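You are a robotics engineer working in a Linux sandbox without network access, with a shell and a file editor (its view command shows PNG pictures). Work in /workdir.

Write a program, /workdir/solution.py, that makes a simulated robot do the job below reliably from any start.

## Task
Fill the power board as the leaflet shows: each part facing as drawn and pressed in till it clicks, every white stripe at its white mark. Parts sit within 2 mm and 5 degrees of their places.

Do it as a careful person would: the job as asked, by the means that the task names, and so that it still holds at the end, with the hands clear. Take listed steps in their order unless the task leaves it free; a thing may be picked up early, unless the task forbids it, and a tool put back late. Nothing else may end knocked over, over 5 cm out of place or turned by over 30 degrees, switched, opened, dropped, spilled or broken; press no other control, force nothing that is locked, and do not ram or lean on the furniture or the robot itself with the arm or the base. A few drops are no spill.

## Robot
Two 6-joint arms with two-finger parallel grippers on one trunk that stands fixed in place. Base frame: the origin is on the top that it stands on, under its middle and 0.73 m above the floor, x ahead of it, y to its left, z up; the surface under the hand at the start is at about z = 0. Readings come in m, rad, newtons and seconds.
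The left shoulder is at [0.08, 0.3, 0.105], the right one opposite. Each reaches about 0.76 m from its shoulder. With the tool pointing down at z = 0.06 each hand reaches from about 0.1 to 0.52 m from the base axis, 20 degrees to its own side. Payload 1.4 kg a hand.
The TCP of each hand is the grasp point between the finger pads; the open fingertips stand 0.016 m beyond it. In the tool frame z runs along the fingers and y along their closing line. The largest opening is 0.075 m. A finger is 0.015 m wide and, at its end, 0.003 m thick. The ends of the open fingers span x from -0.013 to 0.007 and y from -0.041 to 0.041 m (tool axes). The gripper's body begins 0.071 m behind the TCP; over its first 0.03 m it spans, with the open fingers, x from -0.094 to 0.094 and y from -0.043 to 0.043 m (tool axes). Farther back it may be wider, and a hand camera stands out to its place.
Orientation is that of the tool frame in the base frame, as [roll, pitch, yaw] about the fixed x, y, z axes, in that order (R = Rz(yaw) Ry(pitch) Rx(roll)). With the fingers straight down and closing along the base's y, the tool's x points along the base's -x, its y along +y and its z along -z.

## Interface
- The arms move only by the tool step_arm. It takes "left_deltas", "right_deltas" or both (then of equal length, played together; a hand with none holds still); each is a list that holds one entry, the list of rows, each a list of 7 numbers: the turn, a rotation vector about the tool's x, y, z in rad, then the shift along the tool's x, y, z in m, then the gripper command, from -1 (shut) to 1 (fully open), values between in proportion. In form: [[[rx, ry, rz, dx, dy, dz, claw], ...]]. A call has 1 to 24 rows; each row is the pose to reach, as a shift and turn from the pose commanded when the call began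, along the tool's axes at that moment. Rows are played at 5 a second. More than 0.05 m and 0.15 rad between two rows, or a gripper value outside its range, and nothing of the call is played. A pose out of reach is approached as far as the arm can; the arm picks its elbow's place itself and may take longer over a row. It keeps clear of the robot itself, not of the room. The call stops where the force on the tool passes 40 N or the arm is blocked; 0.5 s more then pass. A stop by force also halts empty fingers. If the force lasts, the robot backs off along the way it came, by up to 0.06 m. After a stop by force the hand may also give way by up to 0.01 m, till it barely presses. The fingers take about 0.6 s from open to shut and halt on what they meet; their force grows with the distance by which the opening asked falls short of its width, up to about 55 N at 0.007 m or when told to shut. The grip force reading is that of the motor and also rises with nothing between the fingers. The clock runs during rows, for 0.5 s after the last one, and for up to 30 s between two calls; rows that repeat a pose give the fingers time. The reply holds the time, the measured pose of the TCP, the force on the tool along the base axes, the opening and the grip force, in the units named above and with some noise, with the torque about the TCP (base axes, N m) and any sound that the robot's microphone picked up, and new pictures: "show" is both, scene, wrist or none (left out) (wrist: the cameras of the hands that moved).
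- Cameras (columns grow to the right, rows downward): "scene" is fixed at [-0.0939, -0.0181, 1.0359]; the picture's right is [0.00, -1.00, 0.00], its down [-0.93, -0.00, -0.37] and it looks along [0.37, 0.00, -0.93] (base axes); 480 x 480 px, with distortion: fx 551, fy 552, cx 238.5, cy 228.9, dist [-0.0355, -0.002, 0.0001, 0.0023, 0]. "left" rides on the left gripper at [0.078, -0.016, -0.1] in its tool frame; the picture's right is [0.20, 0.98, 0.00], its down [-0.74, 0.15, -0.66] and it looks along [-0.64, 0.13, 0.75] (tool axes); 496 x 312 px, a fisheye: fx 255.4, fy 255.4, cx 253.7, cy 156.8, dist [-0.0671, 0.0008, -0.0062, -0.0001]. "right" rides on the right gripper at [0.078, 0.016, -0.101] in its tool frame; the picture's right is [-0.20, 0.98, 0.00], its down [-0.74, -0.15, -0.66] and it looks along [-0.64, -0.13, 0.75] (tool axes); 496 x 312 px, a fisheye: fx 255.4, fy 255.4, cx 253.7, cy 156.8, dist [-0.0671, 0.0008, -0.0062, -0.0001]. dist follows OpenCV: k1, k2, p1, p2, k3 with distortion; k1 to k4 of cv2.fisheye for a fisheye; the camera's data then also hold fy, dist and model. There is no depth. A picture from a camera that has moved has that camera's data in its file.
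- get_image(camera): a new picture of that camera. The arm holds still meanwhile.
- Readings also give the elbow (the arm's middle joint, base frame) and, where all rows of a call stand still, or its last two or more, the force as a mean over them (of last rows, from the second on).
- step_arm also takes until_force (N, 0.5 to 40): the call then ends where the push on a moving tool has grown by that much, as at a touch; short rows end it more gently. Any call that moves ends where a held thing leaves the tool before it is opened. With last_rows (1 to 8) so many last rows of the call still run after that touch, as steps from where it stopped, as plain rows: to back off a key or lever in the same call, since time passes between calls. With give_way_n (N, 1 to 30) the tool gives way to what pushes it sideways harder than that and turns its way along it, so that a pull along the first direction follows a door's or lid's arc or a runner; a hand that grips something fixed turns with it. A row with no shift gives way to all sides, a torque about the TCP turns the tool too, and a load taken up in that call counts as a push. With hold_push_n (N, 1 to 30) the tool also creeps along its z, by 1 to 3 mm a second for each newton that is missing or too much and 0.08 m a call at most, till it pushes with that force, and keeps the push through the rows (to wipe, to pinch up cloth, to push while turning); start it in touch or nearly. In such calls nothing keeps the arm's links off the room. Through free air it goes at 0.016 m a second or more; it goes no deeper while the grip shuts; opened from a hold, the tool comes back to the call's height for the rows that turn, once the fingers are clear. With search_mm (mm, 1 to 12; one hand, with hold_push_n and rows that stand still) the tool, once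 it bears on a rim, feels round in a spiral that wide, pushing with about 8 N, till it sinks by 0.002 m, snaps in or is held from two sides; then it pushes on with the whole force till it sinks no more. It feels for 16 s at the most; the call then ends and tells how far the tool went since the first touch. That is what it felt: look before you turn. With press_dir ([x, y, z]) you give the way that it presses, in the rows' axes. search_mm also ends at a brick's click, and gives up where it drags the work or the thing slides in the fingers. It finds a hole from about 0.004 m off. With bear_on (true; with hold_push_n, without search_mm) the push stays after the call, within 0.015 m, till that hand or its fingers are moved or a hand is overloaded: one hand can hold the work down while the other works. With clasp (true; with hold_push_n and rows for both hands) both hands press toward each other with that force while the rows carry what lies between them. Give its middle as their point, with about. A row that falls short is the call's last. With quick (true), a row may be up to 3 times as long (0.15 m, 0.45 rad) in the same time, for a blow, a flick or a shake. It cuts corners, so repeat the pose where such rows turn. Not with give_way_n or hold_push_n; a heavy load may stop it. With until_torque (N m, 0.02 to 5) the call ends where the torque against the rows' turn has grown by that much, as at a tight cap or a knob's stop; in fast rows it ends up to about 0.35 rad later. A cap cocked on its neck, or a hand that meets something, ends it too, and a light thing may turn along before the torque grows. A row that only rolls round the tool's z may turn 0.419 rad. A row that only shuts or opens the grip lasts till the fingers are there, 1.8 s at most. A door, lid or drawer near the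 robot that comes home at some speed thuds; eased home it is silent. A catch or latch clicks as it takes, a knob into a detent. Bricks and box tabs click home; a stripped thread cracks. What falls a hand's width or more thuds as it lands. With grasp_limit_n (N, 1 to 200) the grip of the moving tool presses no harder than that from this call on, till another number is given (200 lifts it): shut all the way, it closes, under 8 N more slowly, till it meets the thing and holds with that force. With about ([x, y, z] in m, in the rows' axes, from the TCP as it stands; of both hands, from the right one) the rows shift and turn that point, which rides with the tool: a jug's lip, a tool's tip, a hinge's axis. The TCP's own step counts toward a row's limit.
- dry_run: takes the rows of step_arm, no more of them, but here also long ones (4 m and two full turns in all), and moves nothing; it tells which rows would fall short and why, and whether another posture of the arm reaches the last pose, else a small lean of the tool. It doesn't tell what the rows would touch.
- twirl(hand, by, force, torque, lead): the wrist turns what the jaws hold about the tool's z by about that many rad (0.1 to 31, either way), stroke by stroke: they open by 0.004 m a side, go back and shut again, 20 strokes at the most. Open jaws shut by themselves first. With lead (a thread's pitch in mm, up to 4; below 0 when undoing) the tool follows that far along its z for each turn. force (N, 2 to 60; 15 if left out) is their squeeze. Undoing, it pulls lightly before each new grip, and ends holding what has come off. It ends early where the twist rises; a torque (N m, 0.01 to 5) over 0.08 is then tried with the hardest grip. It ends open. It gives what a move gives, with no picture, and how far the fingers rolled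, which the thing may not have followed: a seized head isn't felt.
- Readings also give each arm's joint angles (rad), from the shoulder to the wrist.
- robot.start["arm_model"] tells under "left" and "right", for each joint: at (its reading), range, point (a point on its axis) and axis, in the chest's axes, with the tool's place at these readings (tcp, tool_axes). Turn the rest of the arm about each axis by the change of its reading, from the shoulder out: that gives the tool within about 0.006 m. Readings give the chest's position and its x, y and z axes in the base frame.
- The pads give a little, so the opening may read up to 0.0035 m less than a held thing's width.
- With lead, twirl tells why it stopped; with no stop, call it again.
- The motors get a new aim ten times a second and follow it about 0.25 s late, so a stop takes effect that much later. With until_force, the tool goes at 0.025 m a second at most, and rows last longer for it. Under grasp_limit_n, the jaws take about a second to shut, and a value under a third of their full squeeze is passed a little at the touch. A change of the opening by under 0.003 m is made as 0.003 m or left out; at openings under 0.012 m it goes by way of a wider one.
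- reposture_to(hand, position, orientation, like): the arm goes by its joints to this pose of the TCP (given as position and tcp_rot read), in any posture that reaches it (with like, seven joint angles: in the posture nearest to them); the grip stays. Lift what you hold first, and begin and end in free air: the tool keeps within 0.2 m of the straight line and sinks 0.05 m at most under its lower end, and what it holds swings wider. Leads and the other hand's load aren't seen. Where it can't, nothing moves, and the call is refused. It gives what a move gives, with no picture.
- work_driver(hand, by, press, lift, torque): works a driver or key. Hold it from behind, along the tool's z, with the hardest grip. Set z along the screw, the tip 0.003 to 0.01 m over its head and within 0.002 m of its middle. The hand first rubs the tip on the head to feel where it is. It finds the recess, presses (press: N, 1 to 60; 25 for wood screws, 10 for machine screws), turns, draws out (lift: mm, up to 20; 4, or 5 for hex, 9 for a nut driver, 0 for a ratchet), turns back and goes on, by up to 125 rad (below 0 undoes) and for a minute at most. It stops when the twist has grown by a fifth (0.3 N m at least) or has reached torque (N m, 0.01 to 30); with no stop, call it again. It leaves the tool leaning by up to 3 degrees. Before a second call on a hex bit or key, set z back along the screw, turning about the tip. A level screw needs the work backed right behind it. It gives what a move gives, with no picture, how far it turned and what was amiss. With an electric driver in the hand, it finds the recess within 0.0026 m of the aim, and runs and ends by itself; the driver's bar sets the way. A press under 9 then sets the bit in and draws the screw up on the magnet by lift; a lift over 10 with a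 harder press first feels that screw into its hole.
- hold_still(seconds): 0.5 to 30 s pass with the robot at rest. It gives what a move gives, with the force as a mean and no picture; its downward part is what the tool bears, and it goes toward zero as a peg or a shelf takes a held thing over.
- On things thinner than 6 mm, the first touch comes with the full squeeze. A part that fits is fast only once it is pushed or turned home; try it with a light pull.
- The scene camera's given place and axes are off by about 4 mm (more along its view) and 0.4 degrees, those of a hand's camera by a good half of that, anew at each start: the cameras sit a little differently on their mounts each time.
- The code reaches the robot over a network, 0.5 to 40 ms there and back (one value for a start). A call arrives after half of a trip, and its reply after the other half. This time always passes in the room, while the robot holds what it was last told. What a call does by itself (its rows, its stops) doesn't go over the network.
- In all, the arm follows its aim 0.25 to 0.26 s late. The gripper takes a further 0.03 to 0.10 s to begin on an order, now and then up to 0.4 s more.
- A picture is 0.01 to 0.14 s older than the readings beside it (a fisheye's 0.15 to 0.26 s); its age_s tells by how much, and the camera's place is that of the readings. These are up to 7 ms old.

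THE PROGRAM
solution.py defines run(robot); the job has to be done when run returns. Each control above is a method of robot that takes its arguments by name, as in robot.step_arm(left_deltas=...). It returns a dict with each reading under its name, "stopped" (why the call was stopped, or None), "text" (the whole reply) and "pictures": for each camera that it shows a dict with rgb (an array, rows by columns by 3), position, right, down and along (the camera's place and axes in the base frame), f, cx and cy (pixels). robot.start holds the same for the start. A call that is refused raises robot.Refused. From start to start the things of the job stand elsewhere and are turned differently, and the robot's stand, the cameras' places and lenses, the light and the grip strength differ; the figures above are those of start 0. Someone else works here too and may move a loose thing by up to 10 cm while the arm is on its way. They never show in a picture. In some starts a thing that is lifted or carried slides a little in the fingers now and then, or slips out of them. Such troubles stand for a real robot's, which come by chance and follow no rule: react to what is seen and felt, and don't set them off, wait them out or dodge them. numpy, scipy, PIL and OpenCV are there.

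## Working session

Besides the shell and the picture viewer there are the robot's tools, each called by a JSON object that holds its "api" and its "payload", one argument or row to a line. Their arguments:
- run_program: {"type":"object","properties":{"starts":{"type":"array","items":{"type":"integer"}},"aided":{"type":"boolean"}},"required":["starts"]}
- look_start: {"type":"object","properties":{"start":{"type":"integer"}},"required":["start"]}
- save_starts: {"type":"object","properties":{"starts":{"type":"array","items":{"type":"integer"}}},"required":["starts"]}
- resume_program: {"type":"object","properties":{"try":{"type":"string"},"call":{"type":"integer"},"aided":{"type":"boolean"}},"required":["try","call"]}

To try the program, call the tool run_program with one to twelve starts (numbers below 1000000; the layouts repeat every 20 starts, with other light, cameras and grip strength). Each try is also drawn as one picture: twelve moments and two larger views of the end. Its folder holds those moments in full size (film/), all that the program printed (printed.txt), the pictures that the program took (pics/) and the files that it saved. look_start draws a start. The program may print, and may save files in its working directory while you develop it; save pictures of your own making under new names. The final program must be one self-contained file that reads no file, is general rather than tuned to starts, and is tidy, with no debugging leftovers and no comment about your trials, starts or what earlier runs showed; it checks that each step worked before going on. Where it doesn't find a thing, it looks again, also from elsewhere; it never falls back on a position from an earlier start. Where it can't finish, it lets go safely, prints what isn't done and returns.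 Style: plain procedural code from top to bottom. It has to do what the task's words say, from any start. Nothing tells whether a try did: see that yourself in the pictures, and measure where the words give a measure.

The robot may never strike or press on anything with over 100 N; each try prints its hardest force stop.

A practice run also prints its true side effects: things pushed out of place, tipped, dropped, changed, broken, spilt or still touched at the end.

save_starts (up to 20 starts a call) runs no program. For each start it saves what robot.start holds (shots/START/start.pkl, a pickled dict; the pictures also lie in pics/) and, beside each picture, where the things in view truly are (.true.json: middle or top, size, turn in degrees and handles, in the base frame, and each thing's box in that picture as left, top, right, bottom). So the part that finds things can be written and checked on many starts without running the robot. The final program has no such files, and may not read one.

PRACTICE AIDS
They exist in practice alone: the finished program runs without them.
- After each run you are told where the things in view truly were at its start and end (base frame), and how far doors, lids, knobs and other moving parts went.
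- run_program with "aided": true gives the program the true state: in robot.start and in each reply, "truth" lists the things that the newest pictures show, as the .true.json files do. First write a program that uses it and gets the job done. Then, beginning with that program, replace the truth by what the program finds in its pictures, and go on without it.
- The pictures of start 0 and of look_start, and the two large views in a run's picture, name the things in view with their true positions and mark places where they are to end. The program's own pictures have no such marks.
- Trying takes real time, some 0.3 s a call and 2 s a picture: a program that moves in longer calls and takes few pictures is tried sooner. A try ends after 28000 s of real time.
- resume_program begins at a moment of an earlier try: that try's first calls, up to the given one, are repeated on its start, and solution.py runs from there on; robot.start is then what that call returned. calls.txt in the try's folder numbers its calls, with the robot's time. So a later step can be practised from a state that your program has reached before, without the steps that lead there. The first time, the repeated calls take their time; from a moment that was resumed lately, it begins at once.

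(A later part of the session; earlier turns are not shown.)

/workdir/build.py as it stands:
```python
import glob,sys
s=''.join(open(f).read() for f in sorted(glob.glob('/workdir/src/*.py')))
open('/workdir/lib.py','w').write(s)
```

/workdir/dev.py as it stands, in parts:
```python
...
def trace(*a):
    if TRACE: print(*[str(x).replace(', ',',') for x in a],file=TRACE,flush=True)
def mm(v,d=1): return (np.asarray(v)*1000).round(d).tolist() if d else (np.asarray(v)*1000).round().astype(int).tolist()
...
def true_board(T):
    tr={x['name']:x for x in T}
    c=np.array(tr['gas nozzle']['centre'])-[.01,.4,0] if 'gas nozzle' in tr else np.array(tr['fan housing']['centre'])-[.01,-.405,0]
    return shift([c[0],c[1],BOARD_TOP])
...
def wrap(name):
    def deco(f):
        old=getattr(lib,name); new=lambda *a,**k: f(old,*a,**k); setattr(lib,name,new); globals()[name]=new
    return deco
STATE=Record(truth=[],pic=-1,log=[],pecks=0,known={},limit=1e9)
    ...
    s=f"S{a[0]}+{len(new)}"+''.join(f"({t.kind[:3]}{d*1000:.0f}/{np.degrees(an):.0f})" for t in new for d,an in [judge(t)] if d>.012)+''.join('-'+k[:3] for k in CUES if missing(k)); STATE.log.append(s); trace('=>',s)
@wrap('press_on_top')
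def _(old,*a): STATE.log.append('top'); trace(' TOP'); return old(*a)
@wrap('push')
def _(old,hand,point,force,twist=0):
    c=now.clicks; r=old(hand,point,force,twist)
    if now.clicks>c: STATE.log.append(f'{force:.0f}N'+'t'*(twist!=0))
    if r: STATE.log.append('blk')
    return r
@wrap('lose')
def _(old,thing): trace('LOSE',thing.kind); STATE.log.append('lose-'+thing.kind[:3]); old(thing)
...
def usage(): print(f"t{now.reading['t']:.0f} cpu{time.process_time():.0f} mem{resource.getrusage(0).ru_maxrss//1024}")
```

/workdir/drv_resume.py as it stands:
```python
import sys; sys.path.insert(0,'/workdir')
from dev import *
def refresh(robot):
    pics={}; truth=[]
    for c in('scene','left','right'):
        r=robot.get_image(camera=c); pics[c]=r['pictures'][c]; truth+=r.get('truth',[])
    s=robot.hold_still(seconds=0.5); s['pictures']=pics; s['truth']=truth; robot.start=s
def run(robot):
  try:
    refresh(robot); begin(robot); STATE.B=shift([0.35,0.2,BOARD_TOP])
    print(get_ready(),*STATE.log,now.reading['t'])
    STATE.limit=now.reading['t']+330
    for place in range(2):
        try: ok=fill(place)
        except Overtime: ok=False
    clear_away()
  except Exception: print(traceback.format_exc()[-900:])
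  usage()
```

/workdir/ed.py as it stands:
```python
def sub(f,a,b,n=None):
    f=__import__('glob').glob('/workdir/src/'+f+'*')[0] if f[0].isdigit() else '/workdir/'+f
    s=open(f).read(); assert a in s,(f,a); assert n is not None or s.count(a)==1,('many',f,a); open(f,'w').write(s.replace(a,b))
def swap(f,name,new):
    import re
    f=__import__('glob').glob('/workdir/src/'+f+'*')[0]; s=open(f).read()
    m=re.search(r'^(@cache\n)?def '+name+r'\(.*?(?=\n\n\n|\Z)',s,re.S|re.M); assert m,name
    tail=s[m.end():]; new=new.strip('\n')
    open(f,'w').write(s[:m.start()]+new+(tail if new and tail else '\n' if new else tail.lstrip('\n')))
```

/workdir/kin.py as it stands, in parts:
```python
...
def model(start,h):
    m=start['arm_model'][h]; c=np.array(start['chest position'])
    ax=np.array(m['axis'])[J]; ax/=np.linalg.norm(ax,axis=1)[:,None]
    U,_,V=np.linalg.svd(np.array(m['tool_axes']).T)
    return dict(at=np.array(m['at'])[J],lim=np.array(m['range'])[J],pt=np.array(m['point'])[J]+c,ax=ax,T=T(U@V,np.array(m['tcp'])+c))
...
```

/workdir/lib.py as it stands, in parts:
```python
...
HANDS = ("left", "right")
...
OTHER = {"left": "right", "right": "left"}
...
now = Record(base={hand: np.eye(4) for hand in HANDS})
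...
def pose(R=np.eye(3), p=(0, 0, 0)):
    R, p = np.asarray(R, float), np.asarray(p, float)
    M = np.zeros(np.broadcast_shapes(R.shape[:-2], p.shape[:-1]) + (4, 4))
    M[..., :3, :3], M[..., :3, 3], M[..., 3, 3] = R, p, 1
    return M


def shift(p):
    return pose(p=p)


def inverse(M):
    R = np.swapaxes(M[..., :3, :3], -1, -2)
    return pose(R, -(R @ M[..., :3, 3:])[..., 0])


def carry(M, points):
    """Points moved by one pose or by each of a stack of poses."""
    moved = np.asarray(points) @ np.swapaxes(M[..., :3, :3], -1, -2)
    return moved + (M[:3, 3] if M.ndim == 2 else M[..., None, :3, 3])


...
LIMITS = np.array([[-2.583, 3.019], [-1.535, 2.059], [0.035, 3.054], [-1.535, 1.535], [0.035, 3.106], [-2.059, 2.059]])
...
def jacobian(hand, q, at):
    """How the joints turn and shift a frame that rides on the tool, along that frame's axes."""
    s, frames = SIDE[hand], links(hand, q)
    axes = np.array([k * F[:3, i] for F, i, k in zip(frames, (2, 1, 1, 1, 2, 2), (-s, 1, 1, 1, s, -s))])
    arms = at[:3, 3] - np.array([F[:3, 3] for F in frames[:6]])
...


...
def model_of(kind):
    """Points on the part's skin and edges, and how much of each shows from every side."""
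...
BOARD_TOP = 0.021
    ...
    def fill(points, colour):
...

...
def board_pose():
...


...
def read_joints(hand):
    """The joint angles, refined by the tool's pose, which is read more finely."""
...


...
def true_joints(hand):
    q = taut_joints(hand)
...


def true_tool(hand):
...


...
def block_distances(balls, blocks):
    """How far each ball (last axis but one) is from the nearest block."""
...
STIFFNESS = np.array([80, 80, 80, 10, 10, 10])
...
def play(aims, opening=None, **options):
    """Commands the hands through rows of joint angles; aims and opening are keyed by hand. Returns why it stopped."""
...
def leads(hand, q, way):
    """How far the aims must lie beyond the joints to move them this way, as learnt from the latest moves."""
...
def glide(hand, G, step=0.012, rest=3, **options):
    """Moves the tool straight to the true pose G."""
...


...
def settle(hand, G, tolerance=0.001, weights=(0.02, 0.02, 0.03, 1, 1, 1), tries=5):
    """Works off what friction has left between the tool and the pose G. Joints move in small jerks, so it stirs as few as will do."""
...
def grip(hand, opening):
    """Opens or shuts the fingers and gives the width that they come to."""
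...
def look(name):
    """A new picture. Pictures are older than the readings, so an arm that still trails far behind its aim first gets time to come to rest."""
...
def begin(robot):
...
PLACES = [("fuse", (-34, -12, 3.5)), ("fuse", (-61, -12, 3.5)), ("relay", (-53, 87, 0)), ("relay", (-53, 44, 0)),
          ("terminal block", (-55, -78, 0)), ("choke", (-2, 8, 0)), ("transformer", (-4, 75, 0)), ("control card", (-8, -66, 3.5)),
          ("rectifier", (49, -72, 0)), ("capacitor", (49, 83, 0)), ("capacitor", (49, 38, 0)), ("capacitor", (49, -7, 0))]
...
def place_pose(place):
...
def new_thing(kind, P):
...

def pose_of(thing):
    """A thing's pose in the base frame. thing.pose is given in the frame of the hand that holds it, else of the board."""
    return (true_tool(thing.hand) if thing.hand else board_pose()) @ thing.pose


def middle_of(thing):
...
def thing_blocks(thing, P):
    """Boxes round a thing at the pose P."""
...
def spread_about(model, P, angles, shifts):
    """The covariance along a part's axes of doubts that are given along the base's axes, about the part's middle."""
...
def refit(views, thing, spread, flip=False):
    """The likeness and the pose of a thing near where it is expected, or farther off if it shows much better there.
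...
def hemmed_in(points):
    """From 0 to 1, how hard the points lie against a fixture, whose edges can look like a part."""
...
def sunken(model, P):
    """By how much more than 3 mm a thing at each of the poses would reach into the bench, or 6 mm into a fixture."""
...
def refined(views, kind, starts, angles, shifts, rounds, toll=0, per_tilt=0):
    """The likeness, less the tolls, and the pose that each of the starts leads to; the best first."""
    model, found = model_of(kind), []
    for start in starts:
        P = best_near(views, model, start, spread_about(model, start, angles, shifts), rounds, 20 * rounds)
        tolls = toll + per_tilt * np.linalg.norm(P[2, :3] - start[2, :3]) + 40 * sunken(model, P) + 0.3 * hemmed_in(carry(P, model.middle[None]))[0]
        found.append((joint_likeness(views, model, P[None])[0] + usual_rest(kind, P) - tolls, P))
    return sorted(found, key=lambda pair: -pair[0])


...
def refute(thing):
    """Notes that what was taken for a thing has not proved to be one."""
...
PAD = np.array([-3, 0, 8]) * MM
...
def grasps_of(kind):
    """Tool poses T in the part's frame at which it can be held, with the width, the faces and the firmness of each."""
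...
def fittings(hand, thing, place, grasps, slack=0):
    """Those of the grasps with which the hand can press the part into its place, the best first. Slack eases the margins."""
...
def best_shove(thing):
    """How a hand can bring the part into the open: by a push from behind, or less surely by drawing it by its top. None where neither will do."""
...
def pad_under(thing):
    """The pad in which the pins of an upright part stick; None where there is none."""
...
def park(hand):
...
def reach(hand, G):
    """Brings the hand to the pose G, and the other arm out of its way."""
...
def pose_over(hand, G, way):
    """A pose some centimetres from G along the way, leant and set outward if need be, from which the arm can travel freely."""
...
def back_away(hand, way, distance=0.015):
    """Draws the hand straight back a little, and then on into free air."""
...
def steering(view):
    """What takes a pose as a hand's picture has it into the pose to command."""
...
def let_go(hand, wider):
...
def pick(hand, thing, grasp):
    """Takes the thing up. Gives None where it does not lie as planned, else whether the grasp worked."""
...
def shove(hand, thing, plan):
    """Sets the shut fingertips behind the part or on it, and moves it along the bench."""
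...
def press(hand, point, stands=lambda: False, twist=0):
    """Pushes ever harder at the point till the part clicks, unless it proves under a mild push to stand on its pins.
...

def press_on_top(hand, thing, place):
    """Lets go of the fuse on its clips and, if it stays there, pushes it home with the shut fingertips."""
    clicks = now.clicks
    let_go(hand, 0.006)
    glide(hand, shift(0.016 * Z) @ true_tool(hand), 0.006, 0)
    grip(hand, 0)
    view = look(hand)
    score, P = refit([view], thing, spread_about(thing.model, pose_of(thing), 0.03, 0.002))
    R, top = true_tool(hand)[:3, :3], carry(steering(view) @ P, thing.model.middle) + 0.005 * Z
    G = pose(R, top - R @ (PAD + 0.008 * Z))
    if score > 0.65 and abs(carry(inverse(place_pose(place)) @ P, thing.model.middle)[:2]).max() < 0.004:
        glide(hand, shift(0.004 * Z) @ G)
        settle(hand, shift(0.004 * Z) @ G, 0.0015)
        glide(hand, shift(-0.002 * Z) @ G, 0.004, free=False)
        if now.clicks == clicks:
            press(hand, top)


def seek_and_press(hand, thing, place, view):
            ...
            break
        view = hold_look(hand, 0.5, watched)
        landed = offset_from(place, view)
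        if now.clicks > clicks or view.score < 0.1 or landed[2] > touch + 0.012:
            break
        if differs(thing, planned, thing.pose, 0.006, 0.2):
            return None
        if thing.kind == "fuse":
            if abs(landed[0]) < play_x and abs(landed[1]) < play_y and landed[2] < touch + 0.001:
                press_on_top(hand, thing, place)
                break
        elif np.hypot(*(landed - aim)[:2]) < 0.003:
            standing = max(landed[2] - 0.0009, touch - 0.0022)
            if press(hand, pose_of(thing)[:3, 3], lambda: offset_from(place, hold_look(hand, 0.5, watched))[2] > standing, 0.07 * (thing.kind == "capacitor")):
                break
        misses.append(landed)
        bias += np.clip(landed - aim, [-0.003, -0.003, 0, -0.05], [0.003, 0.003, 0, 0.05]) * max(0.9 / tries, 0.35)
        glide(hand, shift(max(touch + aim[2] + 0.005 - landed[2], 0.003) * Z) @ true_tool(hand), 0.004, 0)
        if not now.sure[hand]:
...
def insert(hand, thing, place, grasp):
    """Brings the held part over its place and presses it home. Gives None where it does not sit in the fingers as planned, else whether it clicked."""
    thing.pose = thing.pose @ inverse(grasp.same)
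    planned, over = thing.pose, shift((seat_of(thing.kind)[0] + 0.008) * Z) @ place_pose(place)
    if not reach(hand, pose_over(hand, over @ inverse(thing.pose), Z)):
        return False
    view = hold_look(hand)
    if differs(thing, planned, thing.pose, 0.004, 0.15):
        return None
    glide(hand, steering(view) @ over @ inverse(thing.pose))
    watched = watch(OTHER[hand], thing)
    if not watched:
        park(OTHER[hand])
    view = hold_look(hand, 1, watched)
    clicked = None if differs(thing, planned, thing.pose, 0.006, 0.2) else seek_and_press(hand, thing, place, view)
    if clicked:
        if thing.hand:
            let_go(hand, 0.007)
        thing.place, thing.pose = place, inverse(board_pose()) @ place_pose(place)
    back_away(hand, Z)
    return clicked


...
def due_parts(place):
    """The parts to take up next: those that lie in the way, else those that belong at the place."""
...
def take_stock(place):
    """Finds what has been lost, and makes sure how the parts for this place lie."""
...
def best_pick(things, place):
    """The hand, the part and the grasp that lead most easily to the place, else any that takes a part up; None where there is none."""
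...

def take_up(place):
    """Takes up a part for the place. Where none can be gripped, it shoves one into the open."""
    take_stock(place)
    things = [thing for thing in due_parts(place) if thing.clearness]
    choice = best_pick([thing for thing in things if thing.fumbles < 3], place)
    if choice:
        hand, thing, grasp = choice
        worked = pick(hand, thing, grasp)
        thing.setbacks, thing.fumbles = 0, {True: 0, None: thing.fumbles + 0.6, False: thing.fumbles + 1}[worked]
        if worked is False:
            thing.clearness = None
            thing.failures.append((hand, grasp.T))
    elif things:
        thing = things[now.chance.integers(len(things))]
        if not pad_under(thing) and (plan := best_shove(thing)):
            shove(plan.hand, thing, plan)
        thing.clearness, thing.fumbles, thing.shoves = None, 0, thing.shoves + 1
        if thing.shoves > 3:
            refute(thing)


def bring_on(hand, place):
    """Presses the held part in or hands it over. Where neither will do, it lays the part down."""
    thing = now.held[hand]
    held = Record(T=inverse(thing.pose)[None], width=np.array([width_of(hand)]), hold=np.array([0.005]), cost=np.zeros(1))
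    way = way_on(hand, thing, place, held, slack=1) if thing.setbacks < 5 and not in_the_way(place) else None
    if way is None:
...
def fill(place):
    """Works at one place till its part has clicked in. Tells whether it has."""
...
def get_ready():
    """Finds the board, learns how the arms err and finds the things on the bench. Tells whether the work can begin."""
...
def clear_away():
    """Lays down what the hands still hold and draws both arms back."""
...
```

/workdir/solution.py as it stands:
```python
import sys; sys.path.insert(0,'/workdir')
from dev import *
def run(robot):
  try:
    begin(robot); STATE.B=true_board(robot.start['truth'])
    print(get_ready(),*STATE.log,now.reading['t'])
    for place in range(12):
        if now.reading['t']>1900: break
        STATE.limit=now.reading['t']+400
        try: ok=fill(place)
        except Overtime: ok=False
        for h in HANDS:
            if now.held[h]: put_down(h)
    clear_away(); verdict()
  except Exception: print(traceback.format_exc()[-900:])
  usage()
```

```bash
cd /workdir; cat > /tmp/e1.py <<'E'
from ed import *
swap('30','push','''
def push(hand, point, force, twist=0, along=-Z):
    """Bears on what the tool touches at the point with this force, by straining each joint as much as that takes. The twist turns it about the upright."""
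    q, J = read_joints(hand), jacobian(hand, true_joints(hand), shift(point))
    strain = force * along @ J[3:] / STIFFNESS
    way = np.clip(strain / 0.01, -1, 1) * [1, 1, 1, 0, 0, 0]
    aim = np.clip(q + strain + leads(hand, q, way) + np.linalg.lstsq(J, twist * np.eye(6)[2], 0.005)[0], LIMITS[:, 0] + 0.003, LIMITS[:, 1] - 0.003)
    count = max(3, int(abs(aim - now.aim[hand]).sum() / 0.1) + 1)
    now.strained[hand] = True
    return play({hand: [*np.linspace(now.aim[hand], aim, count + 1)[1:], aim]})
''')
swap('60','press_on_top','''
def on_clips(thing, place):
    """Whether the thing is a fuse that lies along the clips of this place."""
    P = inverse(place_pose(place)) @ pose_of(thing)
    return thing.kind == PLACES[place][0] == "fuse" and abs(P[0, 1]) < 0.2 and (abs(carry(P, thing.model.middle) - 0.008 * Z) < (0.004, 0.009, 0.008)).all()


def bring_tips(hand, R, point, height):
    """Brings the shut fingertips of the tool, whose axes are R, to a height over the point. Gives the tool's pose for the point itself."""
    G = pose(R, point - R @ (PAD + 0.008 * Z))
    glide(hand, shift(height * Z) @ G)
    settle(hand, shift(height * Z) @ G, 0.0015)
    return G


def ease_off_stop(hand, R, end, inward):
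    """Pushes at the end of a fuse that rides on an end stop, till it lies between the stops."""
    G = bring_tips(hand, R, end - 0.007 * inward, 0.014)
    glide(hand, G, 0.005)
    settle(hand, G, 0.001)
    for force in (2, 3, 4, 6, 9, 12):
        if (true_tool(hand) - G)[:3, 3] @ inward > 0.011 or push(hand, end, force, along=inward):
            break
    push(hand, end, 0)
    glide(hand, shift(0.016 * Z) @ G, 0.008, 0)


def press_on_top(hand, thing, place, stuck=False):
    """Pushes a fuse that lies on its clips home with the shut fingertips, which stand over it. Tells whether it has clicked."""
    clicks, over, axis = now.clicks, true_tool(hand), board_pose()[:3, 1]
    for _ in range(5):
        view = look(hand)
        score, P = refit([view], thing, spread_about(thing.model, pose_of(thing), (0.03 + 0.07 * stuck, 0.03, 0.03), 0.002))
        thing.pose, middle = inverse(board_pose()) @ P, carry(P, thing.model.middle)
        if now.clicks > clicks or score < 0.65 or not on_clips(thing, place):
            break
        along = (middle - place_pose(place)[:3, 3]) @ axis
        if stuck or abs(along) > 0.0025:
            side = np.sign(along + 0.015 * P[2, 1] * (P[:3, 1] @ axis))
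            end = place_pose(place)[:3, 3] + (along + 0.019 * side) * axis + 0.011 * Z
            ease_off_stop(hand, over[:3, :3], carry(steering(view), end), -side * axis)
            stuck = False
        else:
            top = carry(steering(view), middle) + 0.005 * Z
            glide(hand, shift(-0.002 * Z) @ bring_tips(hand, over[:3, :3], top, 0.004), 0.004, free=False)
            stuck = now.clicks == clicks and not press(hand, top)
        if now.clicks > clicks:
            break
        glide(hand, shift(0.01 * Z) @ true_tool(hand), 0.006, 0)
        glide(hand, over)
    return now.clicks > clicks


def leave_on_clips(hand):
    """Lets go of the fuse and shuts the fingers over it. Tells whether they have shut clear of it."""
    holding = true_tool(hand)
    let_go(hand, 0.006)
    for height in (0.019, 0.03):
        glide(hand, shift(height * Z) @ holding, 0.006, 0)
        if grip(hand, 0) < 0.005:
            return True
        grip(hand, now.gripped[hand] + 0.008)
    return False


def push_home(thing, place):
    """Comes back to a fuse that has been left on its clips and pushes it home."""
    options = [(hand, fittings(hand, thing, place, grasps_of("fuse"))) for hand in HANDS]
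    options = [(grasps.cost[0] + now.chance.normal(0, 2), hand, shift(0.019 * Z) @ grasps.G[0]) for hand, grasps in options if len(grasps.G)]
    _, hand, G = min(options, key=lambda option: option[0])
    park(OTHER[hand])
    grip(hand, 0)
    if reach(hand, pose_over(hand, G, Z)):
        glide(hand, G)
        if press_on_top(hand, thing, place, middle_of(thing)[2] < place_pose(place)[2, 3] + 0.009):
            seated(thing, place)
        back_away(hand, Z)
''')
sub('60','''            if abs(landed[0]) < play_x and abs(landed[1]) < play_y and landed[2] < touch + 0.001:
                press_on_top(hand, thing, place)
                break''','''            between_stops = abs(landed[1]) < (play_y if landed[2] < touch - 0.0005 else 0.0004 + 0.00007 * tries)
            if abs(landed[0]) < play_x and between_stops and landed[2] < touch + 0.001:
                if leave_on_clips(hand):
                    press_on_top(hand, thing, place)
                break''')
sub('60','''        thing.place, thing.pose = place, inverse(board_pose()) @ place_pose(place)
    back_away''','''        seated(thing, place)
    back_away''')
sub('40','''def pose_of(thing):''','''def seated(thing, place):
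    thing.place, thing.pose = place, inverse(board_pose()) @ place_pose(place)


def pose_of(thing):''')
sub('47','''    model, found = model_of(kind), []
    for start in starts:''','''    model, found, fitted = model_of(kind), [], [b for thing in now.things if thing.place is not None for b in thing_blocks(thing, pose_of(thing))]
    for start in starts:''')
sub('47','''        tolls = toll + per_tilt * np.linalg.norm(P[2, :3] - start[2, :3]) + 40 * sunken(model, P) + 0.3 * hemmed_in(carry(P, model.middle[None]))[0]
''','''        middle = carry(P, model.middle[None])
        tolls = toll + per_tilt * np.linalg.norm(P[2, :3] - start[2, :3]) + 40 * sunken(model, P) + 0.3 * hemmed_in(middle)[0] \\
            + (block_distances(np.c_[middle, 0.003], fitted)[0] < 0)
''')
swap('70','take_up','''
def take_up(place):
    """Takes up a part for the place. Where none can be gripped, it shoves one into the open."""
    take_stock(place)
    things, clicks = [thing for thing in due_parts(place) if thing.clearness], now.clicks
    lodged = [thing for thing in things if on_clips(thing, place)]
    if lodged and lodged[0].fumbles < 2:
        lodged[0].clearness, lodged[0].fumbles = None, lodged[0].fumbles + 1
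        push_home(lodged[0], place)
    elif choice := best_pick([thing for thing in things if thing.fumbles < 3], place):
        hand, thing, grasp = choice
        worked = pick(hand, thing, grasp)
        thing.setbacks, thing.fumbles = 0, {True: 0, None: thing.fumbles + 0.6, False: thing.fumbles + 1}[worked]
        if worked is False:
            thing.clearness = None
            thing.failures.append((hand, grasp.T))
    elif things:
        thing = things[now.chance.integers(len(things))]
        if not pad_under(thing) and (plan := best_shove(thing)):
            shove(plan.hand, thing, plan)
        thing.clearness, thing.fumbles, thing.shoves = None, 0, thing.shoves + 1
        if now.clicks > clicks and any(thing is other for other in lodged):
            seated(thing, place)
        elif thing.shoves > 3:
            refute(thing)
''')
sub('dev.py','''@wrap('press_on_top')
def _(old,*a): STATE.log.append('top'); trace(' TOP'); return old(*a)
@wrap('push')
def _(old,hand,point,force,twist=0):
    c=now.clicks; r=old(hand,point,force,twist)''','''@wrap('press_on_top')
def _(old,*a): STATE.log.append('top'); trace(' TOP'); return old(*a)
@wrap('ease_off_stop')
def _(old,*a): STATE.log.append('ease'); trace(' EASE',mm(a[2]),a[3].round(1)); return old(*a)
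@wrap('push_home')
def _(old,*a): STATE.log.append('home'); trace('HOME'); return old(*a)
@wrap('push')
def _(old,hand,point,force,twist=0,**k):
    c=now.clicks; r=old(hand,point,force,twist,**k)''')
E
PYTHONPATH=. python /tmp/e1.py && python build.py; grep -n -A12 "^def block_distances" lib.py; grep -n -A8 "^class Record\|^Record" lib.py | head -20; sed -n 1,3p runs/032_start129/printed.txt; python - <<'E'
import json,glob
print(glob.glob('/workdir/runs/032_start129/*')[:20])
E
```

```text
891:def block_distances(balls, blocks):
892-    """How far each ball (last axis but one) is from the nearest block."""
893-    flat = np.nan_to_num(balls.reshape(-1, 4).astype(np.float32))
894-    low, high = flat[:, :3].min(0), flat[:, :3].max(0)
895-    nearest = np.full(len(flat), 0.1, np.float32)
896-    for into, half in blocks:
897-        if (abs(carry(into, (low + high) / 2)) - half - abs(into[:3, :3]) @ (high - low) / 2).max() < 0.1:
898-            out = abs(np.float32(into[:3, :3]) @ flat[:, :3].T + np.float32(into[:3, 3:])) - np.float32(half[:, None])
899-            nearest = np.minimum(nearest, np.sqrt((np.maximum(out, 0) ** 2).sum(0)) + np.minimum(out.max(0), 0))
900-    return (nearest - flat[:, 3]).reshape(balls.shape[:-1])
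901-
902-
903-def ball_distance(a, b):
True S12+14(pin9000/516) 104.5
0 fus E0.9 E0.8 Pl top 12N Il1 97s 
1 fus Pr top Ir!1 E1.0 Gr? E0.8(1/16) Gl? lose-fus E0.0(28/15) S12+1 E1.1 E1.0(6/2) E1.1 Gr? E0.6(8/57) Pr? E1.1 Gr? lose-fus S4+1(fus49/1) lose-fus E0.0(49/1) S12+1 E1.0 472s FAILED
['/workdir/runs/032_start129/film', '/workdir/runs/032_start129/calls.txt', '/workdir/runs/032_start129/views.pkl', '/workdir/runs/032_start129/solution.py', '/workdir/runs/032_start129/fits.pkl', '/workdir/runs/032_start129/trace.txt', '/workdir/runs/032_start129/printed.txt', '/workdir/runs/032_start129/pics', '/workdir/runs/032_start129/film.png']
```

```bash
cd /workdir; cat > /tmp/e2.py <<'E'
from ed import *
sub('60','''abs(P[0, 1]) < 0.2 and (abs''','''abs(P[1, 1]) > 0.95 and (abs''')
E
PYTHONPATH=. python /tmp/e2.py && python build.py; cat > drv_jam.py <<'E'
import sys; sys.path.insert(0,'/workdir')
from dev import *
from drv_resume import refresh
def run(robot):
  try:
    refresh(robot); begin(robot); STATE.B=shift([0.35,0.0,BOARD_TOP])
    print(get_ready(),*STATE.log,now.reading['t'],[mm(middle_of(t),0) for t in now.things if t.kind=='fuse'])
    now.things=[t for t in now.things if t.kind!='fuse']+[new_thing('fuse',place_pose(0)),new_thing('fuse',shift(0.003*Z)@place_pose(1))]
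    seated(now.things[-2],0)
    STATE.limit=now.reading['t']+200
    try: ok=fill(1)
    except Overtime: ok=False
    clear_away()
  except Exception: print(traceback.format_exc()[-900:])
  usage()
E
cp drv_jam.py solution.py
```

```text
(no output)
```

{"api": "resume_program", "payload": {
  "try": "032_start129",
  "call": 150,
  "aided": true
}}

```text
start 129: the program ran to its end; ended at 509 s after 142 calls; force stops 0; side effects: none; picture: runs/033_start129/film.png
truly, at the start (base frame, m): striped capacitor middle [0.532, 0.284, 0.018], turned 168.0 degrees; striped capacitor middle [0.247, 0.049, 0.018], turned -72.0 degrees; striped capacitor middle [0.504, 0.003, 0.018], turned 141.0 degrees; board relay middle [0.337, 0.322, 0.008], turned -23.0 degrees; board relay middle [0.209, 0.289, 0.008], turned -97.0 degrees; ring choke middle [0.253, -0.053, 0.008], turned -4.0 degrees; finned rectifier middle [0.468, -0.099, 0.013], turned -36.0 degrees; board transformer middle [0.486, -0.174, 0.016], turned -99.0 degrees; terminal block middle [0.093, -0.095, 0.008], turned 96.0 degrees; cartridge fuse middle [0.49, -0.252, 0.005], turned -106.0 degrees; cartridge fuse middle [0.167, 0.166, 0.005], turned 77.0 degrees; control card middle [0.175, -0.171, 0.006], turned -140.0 degrees; gas nozzle middle [0.36, 0.4, 0.039], turned -90.0 degrees; pink parts pad middle [0.35, 0.205, 0.006], turned -90.0 degrees; grey parts pad middle [0.35, -0.205, 0.011], turned -90.0 degrees; fan housing middle [0.36, -0.405, 0.021], turned -90.0 degrees
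truly, at the end (base frame, m): striped capacitor middle [0.532, 0.284, 0.018], turned 168.0 degrees; striped capacitor middle [0.247, 0.049, 0.018], turned -72.0 degrees; striped capacitor middle [0.504, 0.003, 0.018], turned 141.0 degrees; board relay middle [0.337, 0.322, 0.008], turned -23.0 degrees; board relay middle [0.209, 0.289, 0.008], turned -97.0 degrees; ring choke middle [0.253, -0.053, 0.008], turned -4.0 degrees; finned rectifier middle [0.468, -0.099, 0.013], turned -36.0 degrees; board transformer middle [0.486, -0.174, 0.016], turned -99.0 degrees; terminal block middle [0.093, -0.095, 0.008], turned 96.0 degrees; cartridge fuse middle [0.289, -0.012, 0.029], turned -90.0 degrees; cartridge fuse middle [0.316, -0.012, 0.029], turned 90.0 degrees; control card middle [0.175, -0.171, 0.006], turned -140.0 degrees; gas nozzle middle [0.36, 0.4, 0.039], turned -90.0 degrees; copper contact tip middle [0.26, 0.455, 0.021], turned -90.0 degrees; push rivet middle [0.24, -0.417, 0.014], turned -90.0 degrees; fan housing middle [0.36, -0.405, 0.021], turned -90.0 degrees
True S12+13-fus S10+1 447.2 [[315, -8, 30], [288, -9, 32]]
1 fus E1.0(5/0) home top ease 22N 59s 
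t509 cpu41 mem420
```

```bash
cd /workdir; awk '/^HOME/{f=1} f' runs/033_start129/trace.txt | cut -c1-170
```

```text
HOME
    464.2 follow/travel   l p[299.8,420.8,169.4] e[-3,-19,18,-14,10,-7] f[3.2,1.0,3.4] w74.5
    465.7 grip/push_home   r p[286.3,-53.7,98.6] e[-5,-14,8,-8,-11,7] f[2.9,2.0,0.2] w0.0
    468.3 follow/travel   r p[284.6,-8.7,118.0] e[2,18,-20,12,6,-12] f[-2.5,-4.0,-1.8] w0.0
    470.6 follow/glide   r p[286.3,-8.3,68.9] e[3,16,13,-9,-11,-6] f[-0.4,0.3,1.2] w0.0
 TOP
  view#37 right m51 press_on_top/push_home
  fit#1 fuse s1.14 t[4.0,0.3,0.4] d[0.9,-2.1,3.8]  true[-1,0,1]y-90t11
 EASE [289.0,-27.6,35.5] [-0.  1.  0.]
    472.8 follow/glide   r p[285.4,-35.0,64.6] e[-4,-23,11,-11,-7,-6] f[3.2,3.7,0.7] w0.0
  settle [0.0,-0.4,0.2][-0.6,0.3,-1.0] -> [0.0,-0.4,0.2][-0.6,0.3,-1.0]
    474.9 follow/glide   r p[287.0,-34.3,52.2] e[5,14,16,-13,6,8] f[0.0,-0.4,3.0] w0.0
    476.3 follow/settle   r p[286.9,-34.4,51.2] e[5,13,14,-11,7,14] f[0.6,0.3,1.7] w0.0
    477.5 follow/settle   r p[284.6,-34.8,50.1] e[5,13,7,15,-7,7] f[1.1,0.4,1.1] w0.0
    478.6 follow/settle   r p[284.0,-36.0,50.8] e[5,14,-22,9,-7,-12] f[-2.8,-2.9,-1.9] w0.0
    479.7 follow/settle   r p[286.8,-33.0,52.4] e[5,-26,-12,-14,-4,-6] f[0.2,-0.9,-1.6] w0.0
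    480.9 follow/settle   r p[286.2,-33.7,51.8] e[5,-21,8,-8,12,-6] f[3.9,3.8,0.4] w0.0
  settle [-0.0,0.2,-0.1][1.0,-0.3,0.7] -> [0.6,-0.0,0.6][0.3,-1.0,0.3]
    482.2 push/ease_off_stop   r p[288.2,-29.5,51.4] e[8,-8,-14,-18,-15,7] f[-1.3,-2.4,-0.3] w0.0
    483.5 push/ease_off_stop   r p[288.2,-28.4,51.8] e[11,-8,-22,-52,-38,11] f[-0.5,-4.3,-0.5] w0.0
    484.8 push/ease_off_stop   r p[288.4,-28.1,52.2] e[15,-10,-28,-71,-52,18] f[1.0,-5.3,-1.4] w0.0
    486.2 push/ease_off_stop   r p[294.9,5.6,59.4] e[2,-14,-10,-14,-11,7] f[-0.8,-1.2,-0.8] w0.0
    487.5 push/ease_off_stop   r p[294.6,6.2,59.4] e[0,-3,-3,0,-1,0] f[0.8,-0.1,-0.4] w0.0
    489.6 follow/glide   r p[286.3,-33.4,68.4] e[-6,-18,-20,18,10,-9] f[1.0,2.1,-0.8] w0.0
    490.9 follow/glide   r p[284.7,-35.3,77.1] e[-4,-22,-25,13,10,-9] f[-1.0,0.0,-2.0] w0.0
    493.0 follow/glide   r p[286.4,-9.3,70.4] e[6,23,-24,14,8,10] f[-2.6,-5.1,-1.3] w0.0
  view#38 right m50 press_on_top/push_home
  fit#2 fuse s1.21 t[0.2,0.3,-0.3] d[0.1,-0.2,-0.1]  true[-1,1,1]y-90t11
    494.9 follow/glide   r p[286.6,-9.5,53.6] e[5,21,6,-6,8,-8] f[-0.4,-0.4,2.1] w0.0
  settle [-0.1,0.0,0.1][-0.1,0.7,-1.1] -> [-0.1,0.0,0.1][-0.1,0.7,-1.1]
    496.7 follow/glide   r p[286.4,-9.5,51.8] e[4,24,18,-22,-12,12] f[1.3,0.0,4.4] w0.0
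    498.0 push/press   r p[286.6,-10.0,51.2] e[3,50,29,-17,16,0] f[-0.8,-0.8,9.4] w0.0
    499.3 push/press   r p[286.5,-9.8,50.6] e[1,71,44,-30,33,1] f[0.7,0.2,14.8] w0.0
    500.6 push/press   r p[286.3,-10.0,50.0] e[2,94,56,-44,49,0] f[1.0,1.2,20.7] w0.0
    502.0 push/press  ['heard: snap'] r p[285.4,-10.6,46.7] e[1,110,67,-56,61,2] f[0.2,-1.3,24.2] w0.0
    503.5 push/press   r p[286.3,-10.3,49.8] e[3,5,-2,0,6,0] f[1.4,1.2,3.3] w0.0
    505.0 follow/glide   r p[286.7,-10.3,64.7] e[4,-30,-13,6,6,1] f[-0.2,0.0,-2.3] w0.0
    506.5 follow/glide   r p[286.9,-10.1,100.4] e[4,-24,-14,9,5,-4] f[0.5,0.0,-2.1] w0.0
    509.1 follow/travel   r p[301.7,-420.5,170.9] e[-9,-22,19,-12,-12,-14] f[3.0,-0.7,2.6] w0.0
```

```bash
cd /workdir; cat > /tmp/e3.py <<'E'
from ed import *
sub('60','''* axis + 0.011 * Z''','''* axis + 0.0085 * Z''')
sub('60','''push(hand, end, force, along=inward):''','''push(hand, end, force, along=inward - 0.2 * Z):''')
sub('60','''    glide(hand, G, 0.005)
    settle(hand, G, 0.001)
''','''    glide(hand, G, 0.005, free=False)
''')
E
PYTHONPATH=. python /tmp/e3.py && python build.py; cat > drv_bias.py <<'E'
import sys; sys.path.insert(0,'/workdir')
from dev import *
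BIAS=[0]
@wrap('place_pose')
def _(old,place): return old(place)@shift(BIAS[0]*Y)
@wrap('seek_and_press')
def _(old,hand,thing,place,view):
    BIAS[0]=(0.0018,-0.0018)[place]*(1+0.6*(now.reading['t']%2>1)); STATE.log.append(f'b{BIAS[0]*1000:.1f}')
    try: return old(hand,thing,place,view)
    finally: BIAS[0]=0
@wrap('leave_on_clips')
def _(old,hand): BIAS[0]=0; return old(hand)
def run(robot):
  try:
    begin(robot); STATE.B=true_board(robot.start['truth'])
    print(get_ready(),*STATE.log,now.reading['t'])
    for place in range(2):
        STATE.limit=now.reading['t']+250
        try: ok=fill(place)
        except Overtime: ok=False
    clear_away()
  except Exception: print(traceback.format_exc()[-900:])
  usage()
E
cp drv_bias.py solution.py
```

```text
(no output)
```

{"api": "run_program", "payload": {
  "starts": [124,129,120,137,125],
  "aided": true
}}

```text
start 124: the program ran to its end; ended at 328 s after 201 calls; force stops 1, the hardest at 40 N; side effects: none; picture: runs/034_start124/film.png
truly, at the start (base frame, m): striped capacitor middle [0.389, 0.51, 0.018], turned 89.0 degrees; striped capacitor middle [0.45, 0.336, 0.017], turned -37.0 degrees; striped capacitor middle [0.166, 0.146, 0.018], turned -113.0 degrees; board relay middle [0.349, 0.288, 0.017], turned 81.0 degrees; board relay middle [0.227, 0.506, 0.008], turned -9.0 degrees; ring choke middle [0.182, 0.295, 0.014], turned 29.0 degrees; finned rectifier middle [0.249, -0.142, 0.016], turned -126.0 degrees; board transformer middle [0.071, -0.124, 0.022], turned 62.0 degrees; terminal block middle [0.151, -0.039, 0.008], turned 176.0 degrees; cartridge fuse middle [0.156, 0.056, 0.005], turned 13.0 degrees; cartridge fuse middle [0.409, -0.176, 0.005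], turned -22.0 degrees; control card middle [0.432, 0.058, 0.006], turned 121.0 degrees; fan housing middle [0.31, -0.255, 0.021], turned -90.0 degrees; pink parts pad middle [0.298, 0.361, 0.006], turned -88.0 degrees; fan rotor middle [0.345, -0.415, 0.012], turned -90.0 degrees; cooling fan leaflet middle [0.574, -0.42, 0.133], turned -90.0 degrees
truly, at the end (base frame, m): striped capacitor middle [0.389, 0.51, 0.018], turned 89.0 degrees; striped capacitor middle [0.45, 0.336, 0.017], turned -37.0 degrees; striped capacitor middle [0.166, 0.146, 0.018], turned -113.0 degrees; board relay middle [0.349, 0.288, 0.017], turned 81.0 degrees; board relay middle [0.227, 0.506, 0.008], turned -9.0 degrees; ring choke middle [0.182, 0.295, 0.014], turned 29.0 degrees; finned rectifier middle [0.249, -0.142, 0.016], turned -126.0 degrees; board transformer middle [0.071, -0.124, 0.022], turned 62.0 degrees; terminal block middle [0.151, -0.039, 0.008], turned 176.0 degrees; cartridge fuse middle [0.266, 0.138, 0.029], turned 90.0 degrees; cartridge fuse middle [0.239, 0.138, 0.029], turned 90.0 degrees; control card middle [0.432, 0.058, 0.006], turned 121.0 degrees; fan rotor middle [0.345, -0.415, 0.012], turned -90.0 degrees; pink parts pad middle [0.298, 0.361, 0.006], turned -88.0 degrees; shaft cap middle [0.22, -0.44, 0.006], turned -90.0 degrees; gas nozzle middle [0.31, 0.55, 0.039], turned -90.0 degrees
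True S12+14 111.6
0 fus E1.0 E1.0 Pl b2.9 top ease 26N blk Il1 117s 
1 fus Pr b-2.9 top ease 12N Ir4 92s 
t328 cpu46 mem486

start 129: the program ran to its end; ended at 476 s after 317 calls; force stops 0; side effects: none; picture: runs/034_start129/film.png
truly, at the start (base frame, m): striped capacitor middle [0.532, 0.284, 0.018], turned 168.0 degrees; striped capacitor middle [0.247, 0.049, 0.018], turned -72.0 degrees; striped capacitor middle [0.504, 0.003, 0.018], turned 141.0 degrees; board relay middle [0.337, 0.322, 0.008], turned -23.0 degrees; board relay middle [0.209, 0.289, 0.008], turned -97.0 degrees; ring choke middle [0.253, -0.053, 0.008], turned -4.0 degrees; finned rectifier middle [0.468, -0.099, 0.013], turned -36.0 degrees; board transformer middle [0.486, -0.174, 0.016], turned -99.0 degrees; terminal block middle [0.093, -0.095, 0.008], turned 96.0 degrees; cartridge fuse middle [0.49, -0.252, 0.005], turned -106.0 degrees; cartridge fuse middle [0.167, 0.166, 0.005], turned 77.0 degrees; control card middle [0.175, -0.171, 0.006], turned -140.0 degrees; gas nozzle middle [0.36, 0.4, 0.039], turned -90.0 degrees; pink parts pad middle [0.35, 0.205, 0.006], turned -90.0 degrees; grey parts pad middle [0.35, -0.205, 0.011], turned -90.0 degrees; fan housing middle [0.36, -0.405, 0.021], turned -90.0 degrees
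truly, at the end (base frame, m): striped capacitor middle [0.532, 0.284, 0.018], turned 168.0 degrees; striped capacitor middle [0.247, 0.049, 0.018], turned -72.0 degrees; striped capacitor middle [0.504, 0.003, 0.018], turned 141.0 degrees; board relay middle [0.337, 0.322, 0.008], turned -23.0 degrees; board relay middle [0.209, 0.289, 0.008], turned -97.0 degrees; ring choke middle [0.253, -0.053, 0.008], turned -4.0 degrees; finned rectifier middle [0.468, -0.099, 0.013], turned -36.0 degrees; board transformer middle [0.486, -0.174, 0.016], turned -99.0 degrees; terminal block middle [0.093, -0.095, 0.008], turned 96.0 degrees; cartridge fuse middle [0.289, -0.012, 0.029], turned 90.0 degrees; cartridge fuse middle [0.167, 0.166, 0.005], turned 77.0 degrees; control card middle [0.175, -0.171, 0.006], turned -140.0 degrees; gas nozzle middle [0.36, 0.4, 0.039], turned -90.0 degrees; copper contact tip middle [0.26, 0.455, 0.021], turned -90.0 degrees; push rivet middle [0.24, -0.417, 0.014], turned -90.0 degrees; fan housing middle [0.36, -0.405, 0.021], turned -90.0 degrees
True S12+14(pin9000/516) 103.6
0 fus E0.9 E1.0 Pr b1.8 Ir!8 b2.9 Ir!8 b1.8 Ir!8 Dr? E0.9 Pl 262s FAILED
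1 fus b-2.9 Il!8 b-2.9 top ease 12N Il1 106s 
t476 cpu65 mem512

start 120: the program ran to its end; ended at 485 s after 322 calls; force stops 1, the hardest at 40 N; side effects: none; picture: runs/034_start120/film.png
truly, at the start (base frame, m): striped capacitor middle [0.519, 0.27, 0.018], turned 100.0 degrees; striped capacitor middle [0.243, 0.341, 0.018], turned -178.0 degrees; striped capacitor middle [0.388, 0.305, 0.018], turned 48.0 degrees; board relay middle [0.465, 0.085, 0.008], turned -165.0 degrees; board relay middle [0.235, 0.142, 0.008], turned -107.0 degrees; ring choke middle [0.47, -0.06, 0.008], turned -154.0 degrees; finned rectifier middle [0.359, -0.29, 0.016], turned 151.0 degrees; board transformer middle [0.496, -0.326, 0.022], turned 3.0 degrees; terminal block middle [0.163, -0.032, 0.008], turned 64.0 degrees; cartridge fuse middle [0.206, -0.041, 0.005], turned 95.0 degrees; cartridge fuse middle [0.135, -0.192, 0.005], turned 118.0 degrees; control card middle [0.166, -0.116, 0.006], turned -45.0 degrees; gas nozzle middle [0.36, 0.4, 0.039], turned -90.0 degrees; pink parts pad middle [0.363, 0.187, 0.006], turned -94.0 degrees; grey parts pad middle [0.35, -0.205, 0.011], turned -90.0 degrees; fan housing middle [0.36, -0.405, 0.021], turned -90.0 degrees
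truly, at the end (base frame, m): striped capacitor middle [0.519, 0.27, 0.018], turned 100.0 degrees; striped capacitor middle [0.243, 0.341, 0.018], turned -178.0 degrees; striped capacitor middle [0.388, 0.305, 0.018], turned 48.0 degrees; board relay middle [0.465, 0.085, 0.008], turned -165.0 degrees; board relay middle [0.235, 0.142, 0.008], turned -107.0 degrees; ring choke middle [0.47, -0.06, 0.008], turned -154.0 degrees; finned rectifier middle [0.359, -0.29, 0.016], turned 151.0 degrees; board transformer middle [0.496, -0.326, 0.022], turned 3.0 degrees; terminal block middle [0.163, -0.032, 0.008], turned 64.0 degrees; cartridge fuse middle [0.289, -0.012, 0.029], turned 90.0 degrees; cartridge fuse middle [0.316, -0.012, 0.029], turned 90.0 degrees; control card middle [0.166, -0.116, 0.006], turned -45.0 degrees; gas nozzle middle [0.36, 0.4, 0.039], turned -90.0 degrees; copper contact tip middle [0.26, 0.455, 0.021], turned -90.0 degrees; fan housing middle [0.36, -0.405, 0.021], turned -90.0 degrees; push rivet middle [0.24, -0.417, 0.014], turned -90.0 degrees
True S12+14(rec579/60) 111.3
0 fus E0.8 E1.0 Pl b1.8 top 26N Il1 100s 
1 fus Pl b-1.8 Il!8 b-1.8 Il!8 b-1.8 Il!8 Dl? E1.1 Pl b-2.9 top ease 26N blk Il1 269s 
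t486 cpu64 mem476

start 137: the program ran to its end; ended at 288 s after 175 calls; force stops 1, the hardest at 40 N; side effects: none; picture: runs/034_start137/film.png
truly, at the start (base frame, m): striped capacitor middle [0.386, 0.227, 0.018], turned -163.0 degrees; striped capacitor middle [0.472, -0.037, 0.018], turned 1.0 degrees; striped capacitor middle [0.29, 0.261, 0.018], turned -179.0 degrees; board relay middle [0.133, 0.09, 0.008], turned 165.0 degrees; board relay middle [0.457, 0.025, 0.008], turned 153.0 degrees; ring choke middle [0.099, -0.031, 0.008], turned 84.0 degrees; finned rectifier middle [0.174, -0.391, 0.013], turned -62.0 degrees; board transformer middle [0.546, -0.388, 0.022], turned -72.0 degrees; terminal block middle [0.348, -0.406, 0.008], turned 160.0 degrees; cartridge fuse middle [0.204, -0.21, 0.005], turned -48.0 degrees; cartridge fuse middle [0.167, -0.052, 0.005], turned -49.0 degrees; control card middle [0.319, -0.264, 0.018], turned -34.0 degrees; gas nozzle middle [0.36, 0.3, 0.039], turned -90.0 degrees; grey parts pad middle [0.35, -0.305, 0.011], turned -90.0 degrees; copper contact tip middle [0.26, 0.355, 0.021], turned -90.0 degrees; contact tip rack middle [0.26, 0.355, 0.006], turned -90.0 degrees
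truly, at the end (base frame, m): striped capacitor middle [0.386, 0.227, 0.018], turned -163.0 degrees; striped capacitor middle [0.472, -0.037, 0.018], turned 1.0 degrees; striped capacitor middle [0.29, 0.261, 0.018], turned -179.0 degrees; board relay middle [0.133, 0.09, 0.008], turned 165.0 degrees; board relay middle [0.457, 0.025, 0.008], turned 153.0 degrees; ring choke middle [0.099, -0.031, 0.008], turned 84.0 degrees; finned rectifier middle [0.174, -0.391, 0.013], turned -62.0 degrees; board transformer middle [0.546, -0.388, 0.022], turned -72.0 degrees; terminal block middle [0.348, -0.406, 0.008], turned 160.0 degrees; cartridge fuse middle [0.289, -0.112, 0.029], turned -90.0 degrees; cartridge fuse middle [0.316, -0.112, 0.029], turned -90.0 degrees; control card middle [0.319, -0.264, 0.018], turned -34.0 degrees; copper contact tip middle [0.26, 0.355, 0.021], turned -90.0 degrees; push rivet middle [0.24, -0.472, 0.014], turned -90.0 degrees; contact tip rack middle [0.26, 0.355, 0.006], turned -90.0 degrees; fan housing middle [0.36, -0.505, 0.021], turned -90.0 degrees
True S12+14 103.0
0 fus E0.9 E1.0 Pr b1.8 top 30N blk Ir2 102s 
1 fus Pr b-2.9 top ease 30N Ir2 79s 
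t288 cpu47 mem466

start 125: the program ran to its end; ended at 272 s after 161 calls; force stops 1, the hardest at 40 N; side effects: none; picture: runs/034_start125/film.png
truly, at the start (base frame, m): striped capacitor middle [0.2, 0.14, 0.018], turned -99.0 degrees; striped capacitor middle [0.503, 0.092, 0.018], turned 127.0 degrees; striped capacitor middle [0.348, 0.305, 0.018], turned 139.0 degrees; board relay middle [0.509, 0.267, 0.008], turned -119.0 degrees; board relay middle [0.471, 0.019, 0.008], turned -179.0 degrees; ring choke middle [0.258, 0.147, 0.028], turned -120.0 degrees; finned rectifier middle [0.16, -0.22, 0.013], turned -138.0 degrees; board transformer middle [0.462, -0.305, 0.022], turned -134.0 degrees; terminal block middle [0.209, 0.0, 0.008], turned -141.0 degrees; cartridge fuse middle [0.255, 0.023, 0.005], turned 88.0 degrees; cartridge fuse middle [0.382, -0.302, 0.005], turned -40.0 degrees; control card middle [0.183, -0.091, 0.006], turned 166.0 degrees; gas nozzle middle [0.36, 0.4, 0.039], turned -90.0 degrees; pink parts pad middle [0.346, 0.207, 0.006], turned -93.0 degrees; grey parts pad middle [0.35, -0.205, 0.011], turned -90.0 degrees; fan housing middle [0.36, -0.405, 0.021], turned -90.0 degrees
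truly, at the end (base frame, m): striped capacitor middle [0.197, 0.14, 0.018], turned 171.0 degrees; striped capacitor middle [0.503, 0.092, 0.018], turned 127.0 degrees; striped capacitor middle [0.348, 0.305, 0.018], turned 139.0 degrees; board relay middle [0.509, 0.267, 0.008], turned -119.0 degrees; board relay middle [0.471, 0.019, 0.008], turned -179.0 degrees; ring choke middle [0.232, 0.14, 0.015], turned 65.0 degrees; finned rectifier middle [0.16, -0.22, 0.013], turned -138.0 degrees; board transformer middle [0.462, -0.305, 0.022], turned -134.0 degrees; terminal block middle [0.209, 0.0, 0.008], turned -141.0 degrees; cartridge fuse middle [0.289, -0.012, 0.029], turned 90.0 degrees; cartridge fuse middle [0.316, -0.012, 0.029], turned -90.0 degrees; control card middle [0.183, -0.091, 0.006], turned 166.0 degrees; gas nozzle middle [0.36, 0.4, 0.039], turned -90.0 degrees; fan housing middle [0.36, -0.405, 0.021], turned -90.0 degrees; push rivet middle [0.24, -0.417, 0.014], turned -90.0 degrees; push rivet middle [0.24, -0.462, 0.014], turned -90.0 degrees
True S12+14 110.6
0 fus E0.8 E0.8 Pr b1.8 top 30N blk Ir1 103s 
1 fus Pl b-2.9 top 12N Il2 53s 
t272 cpu48 mem471
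```

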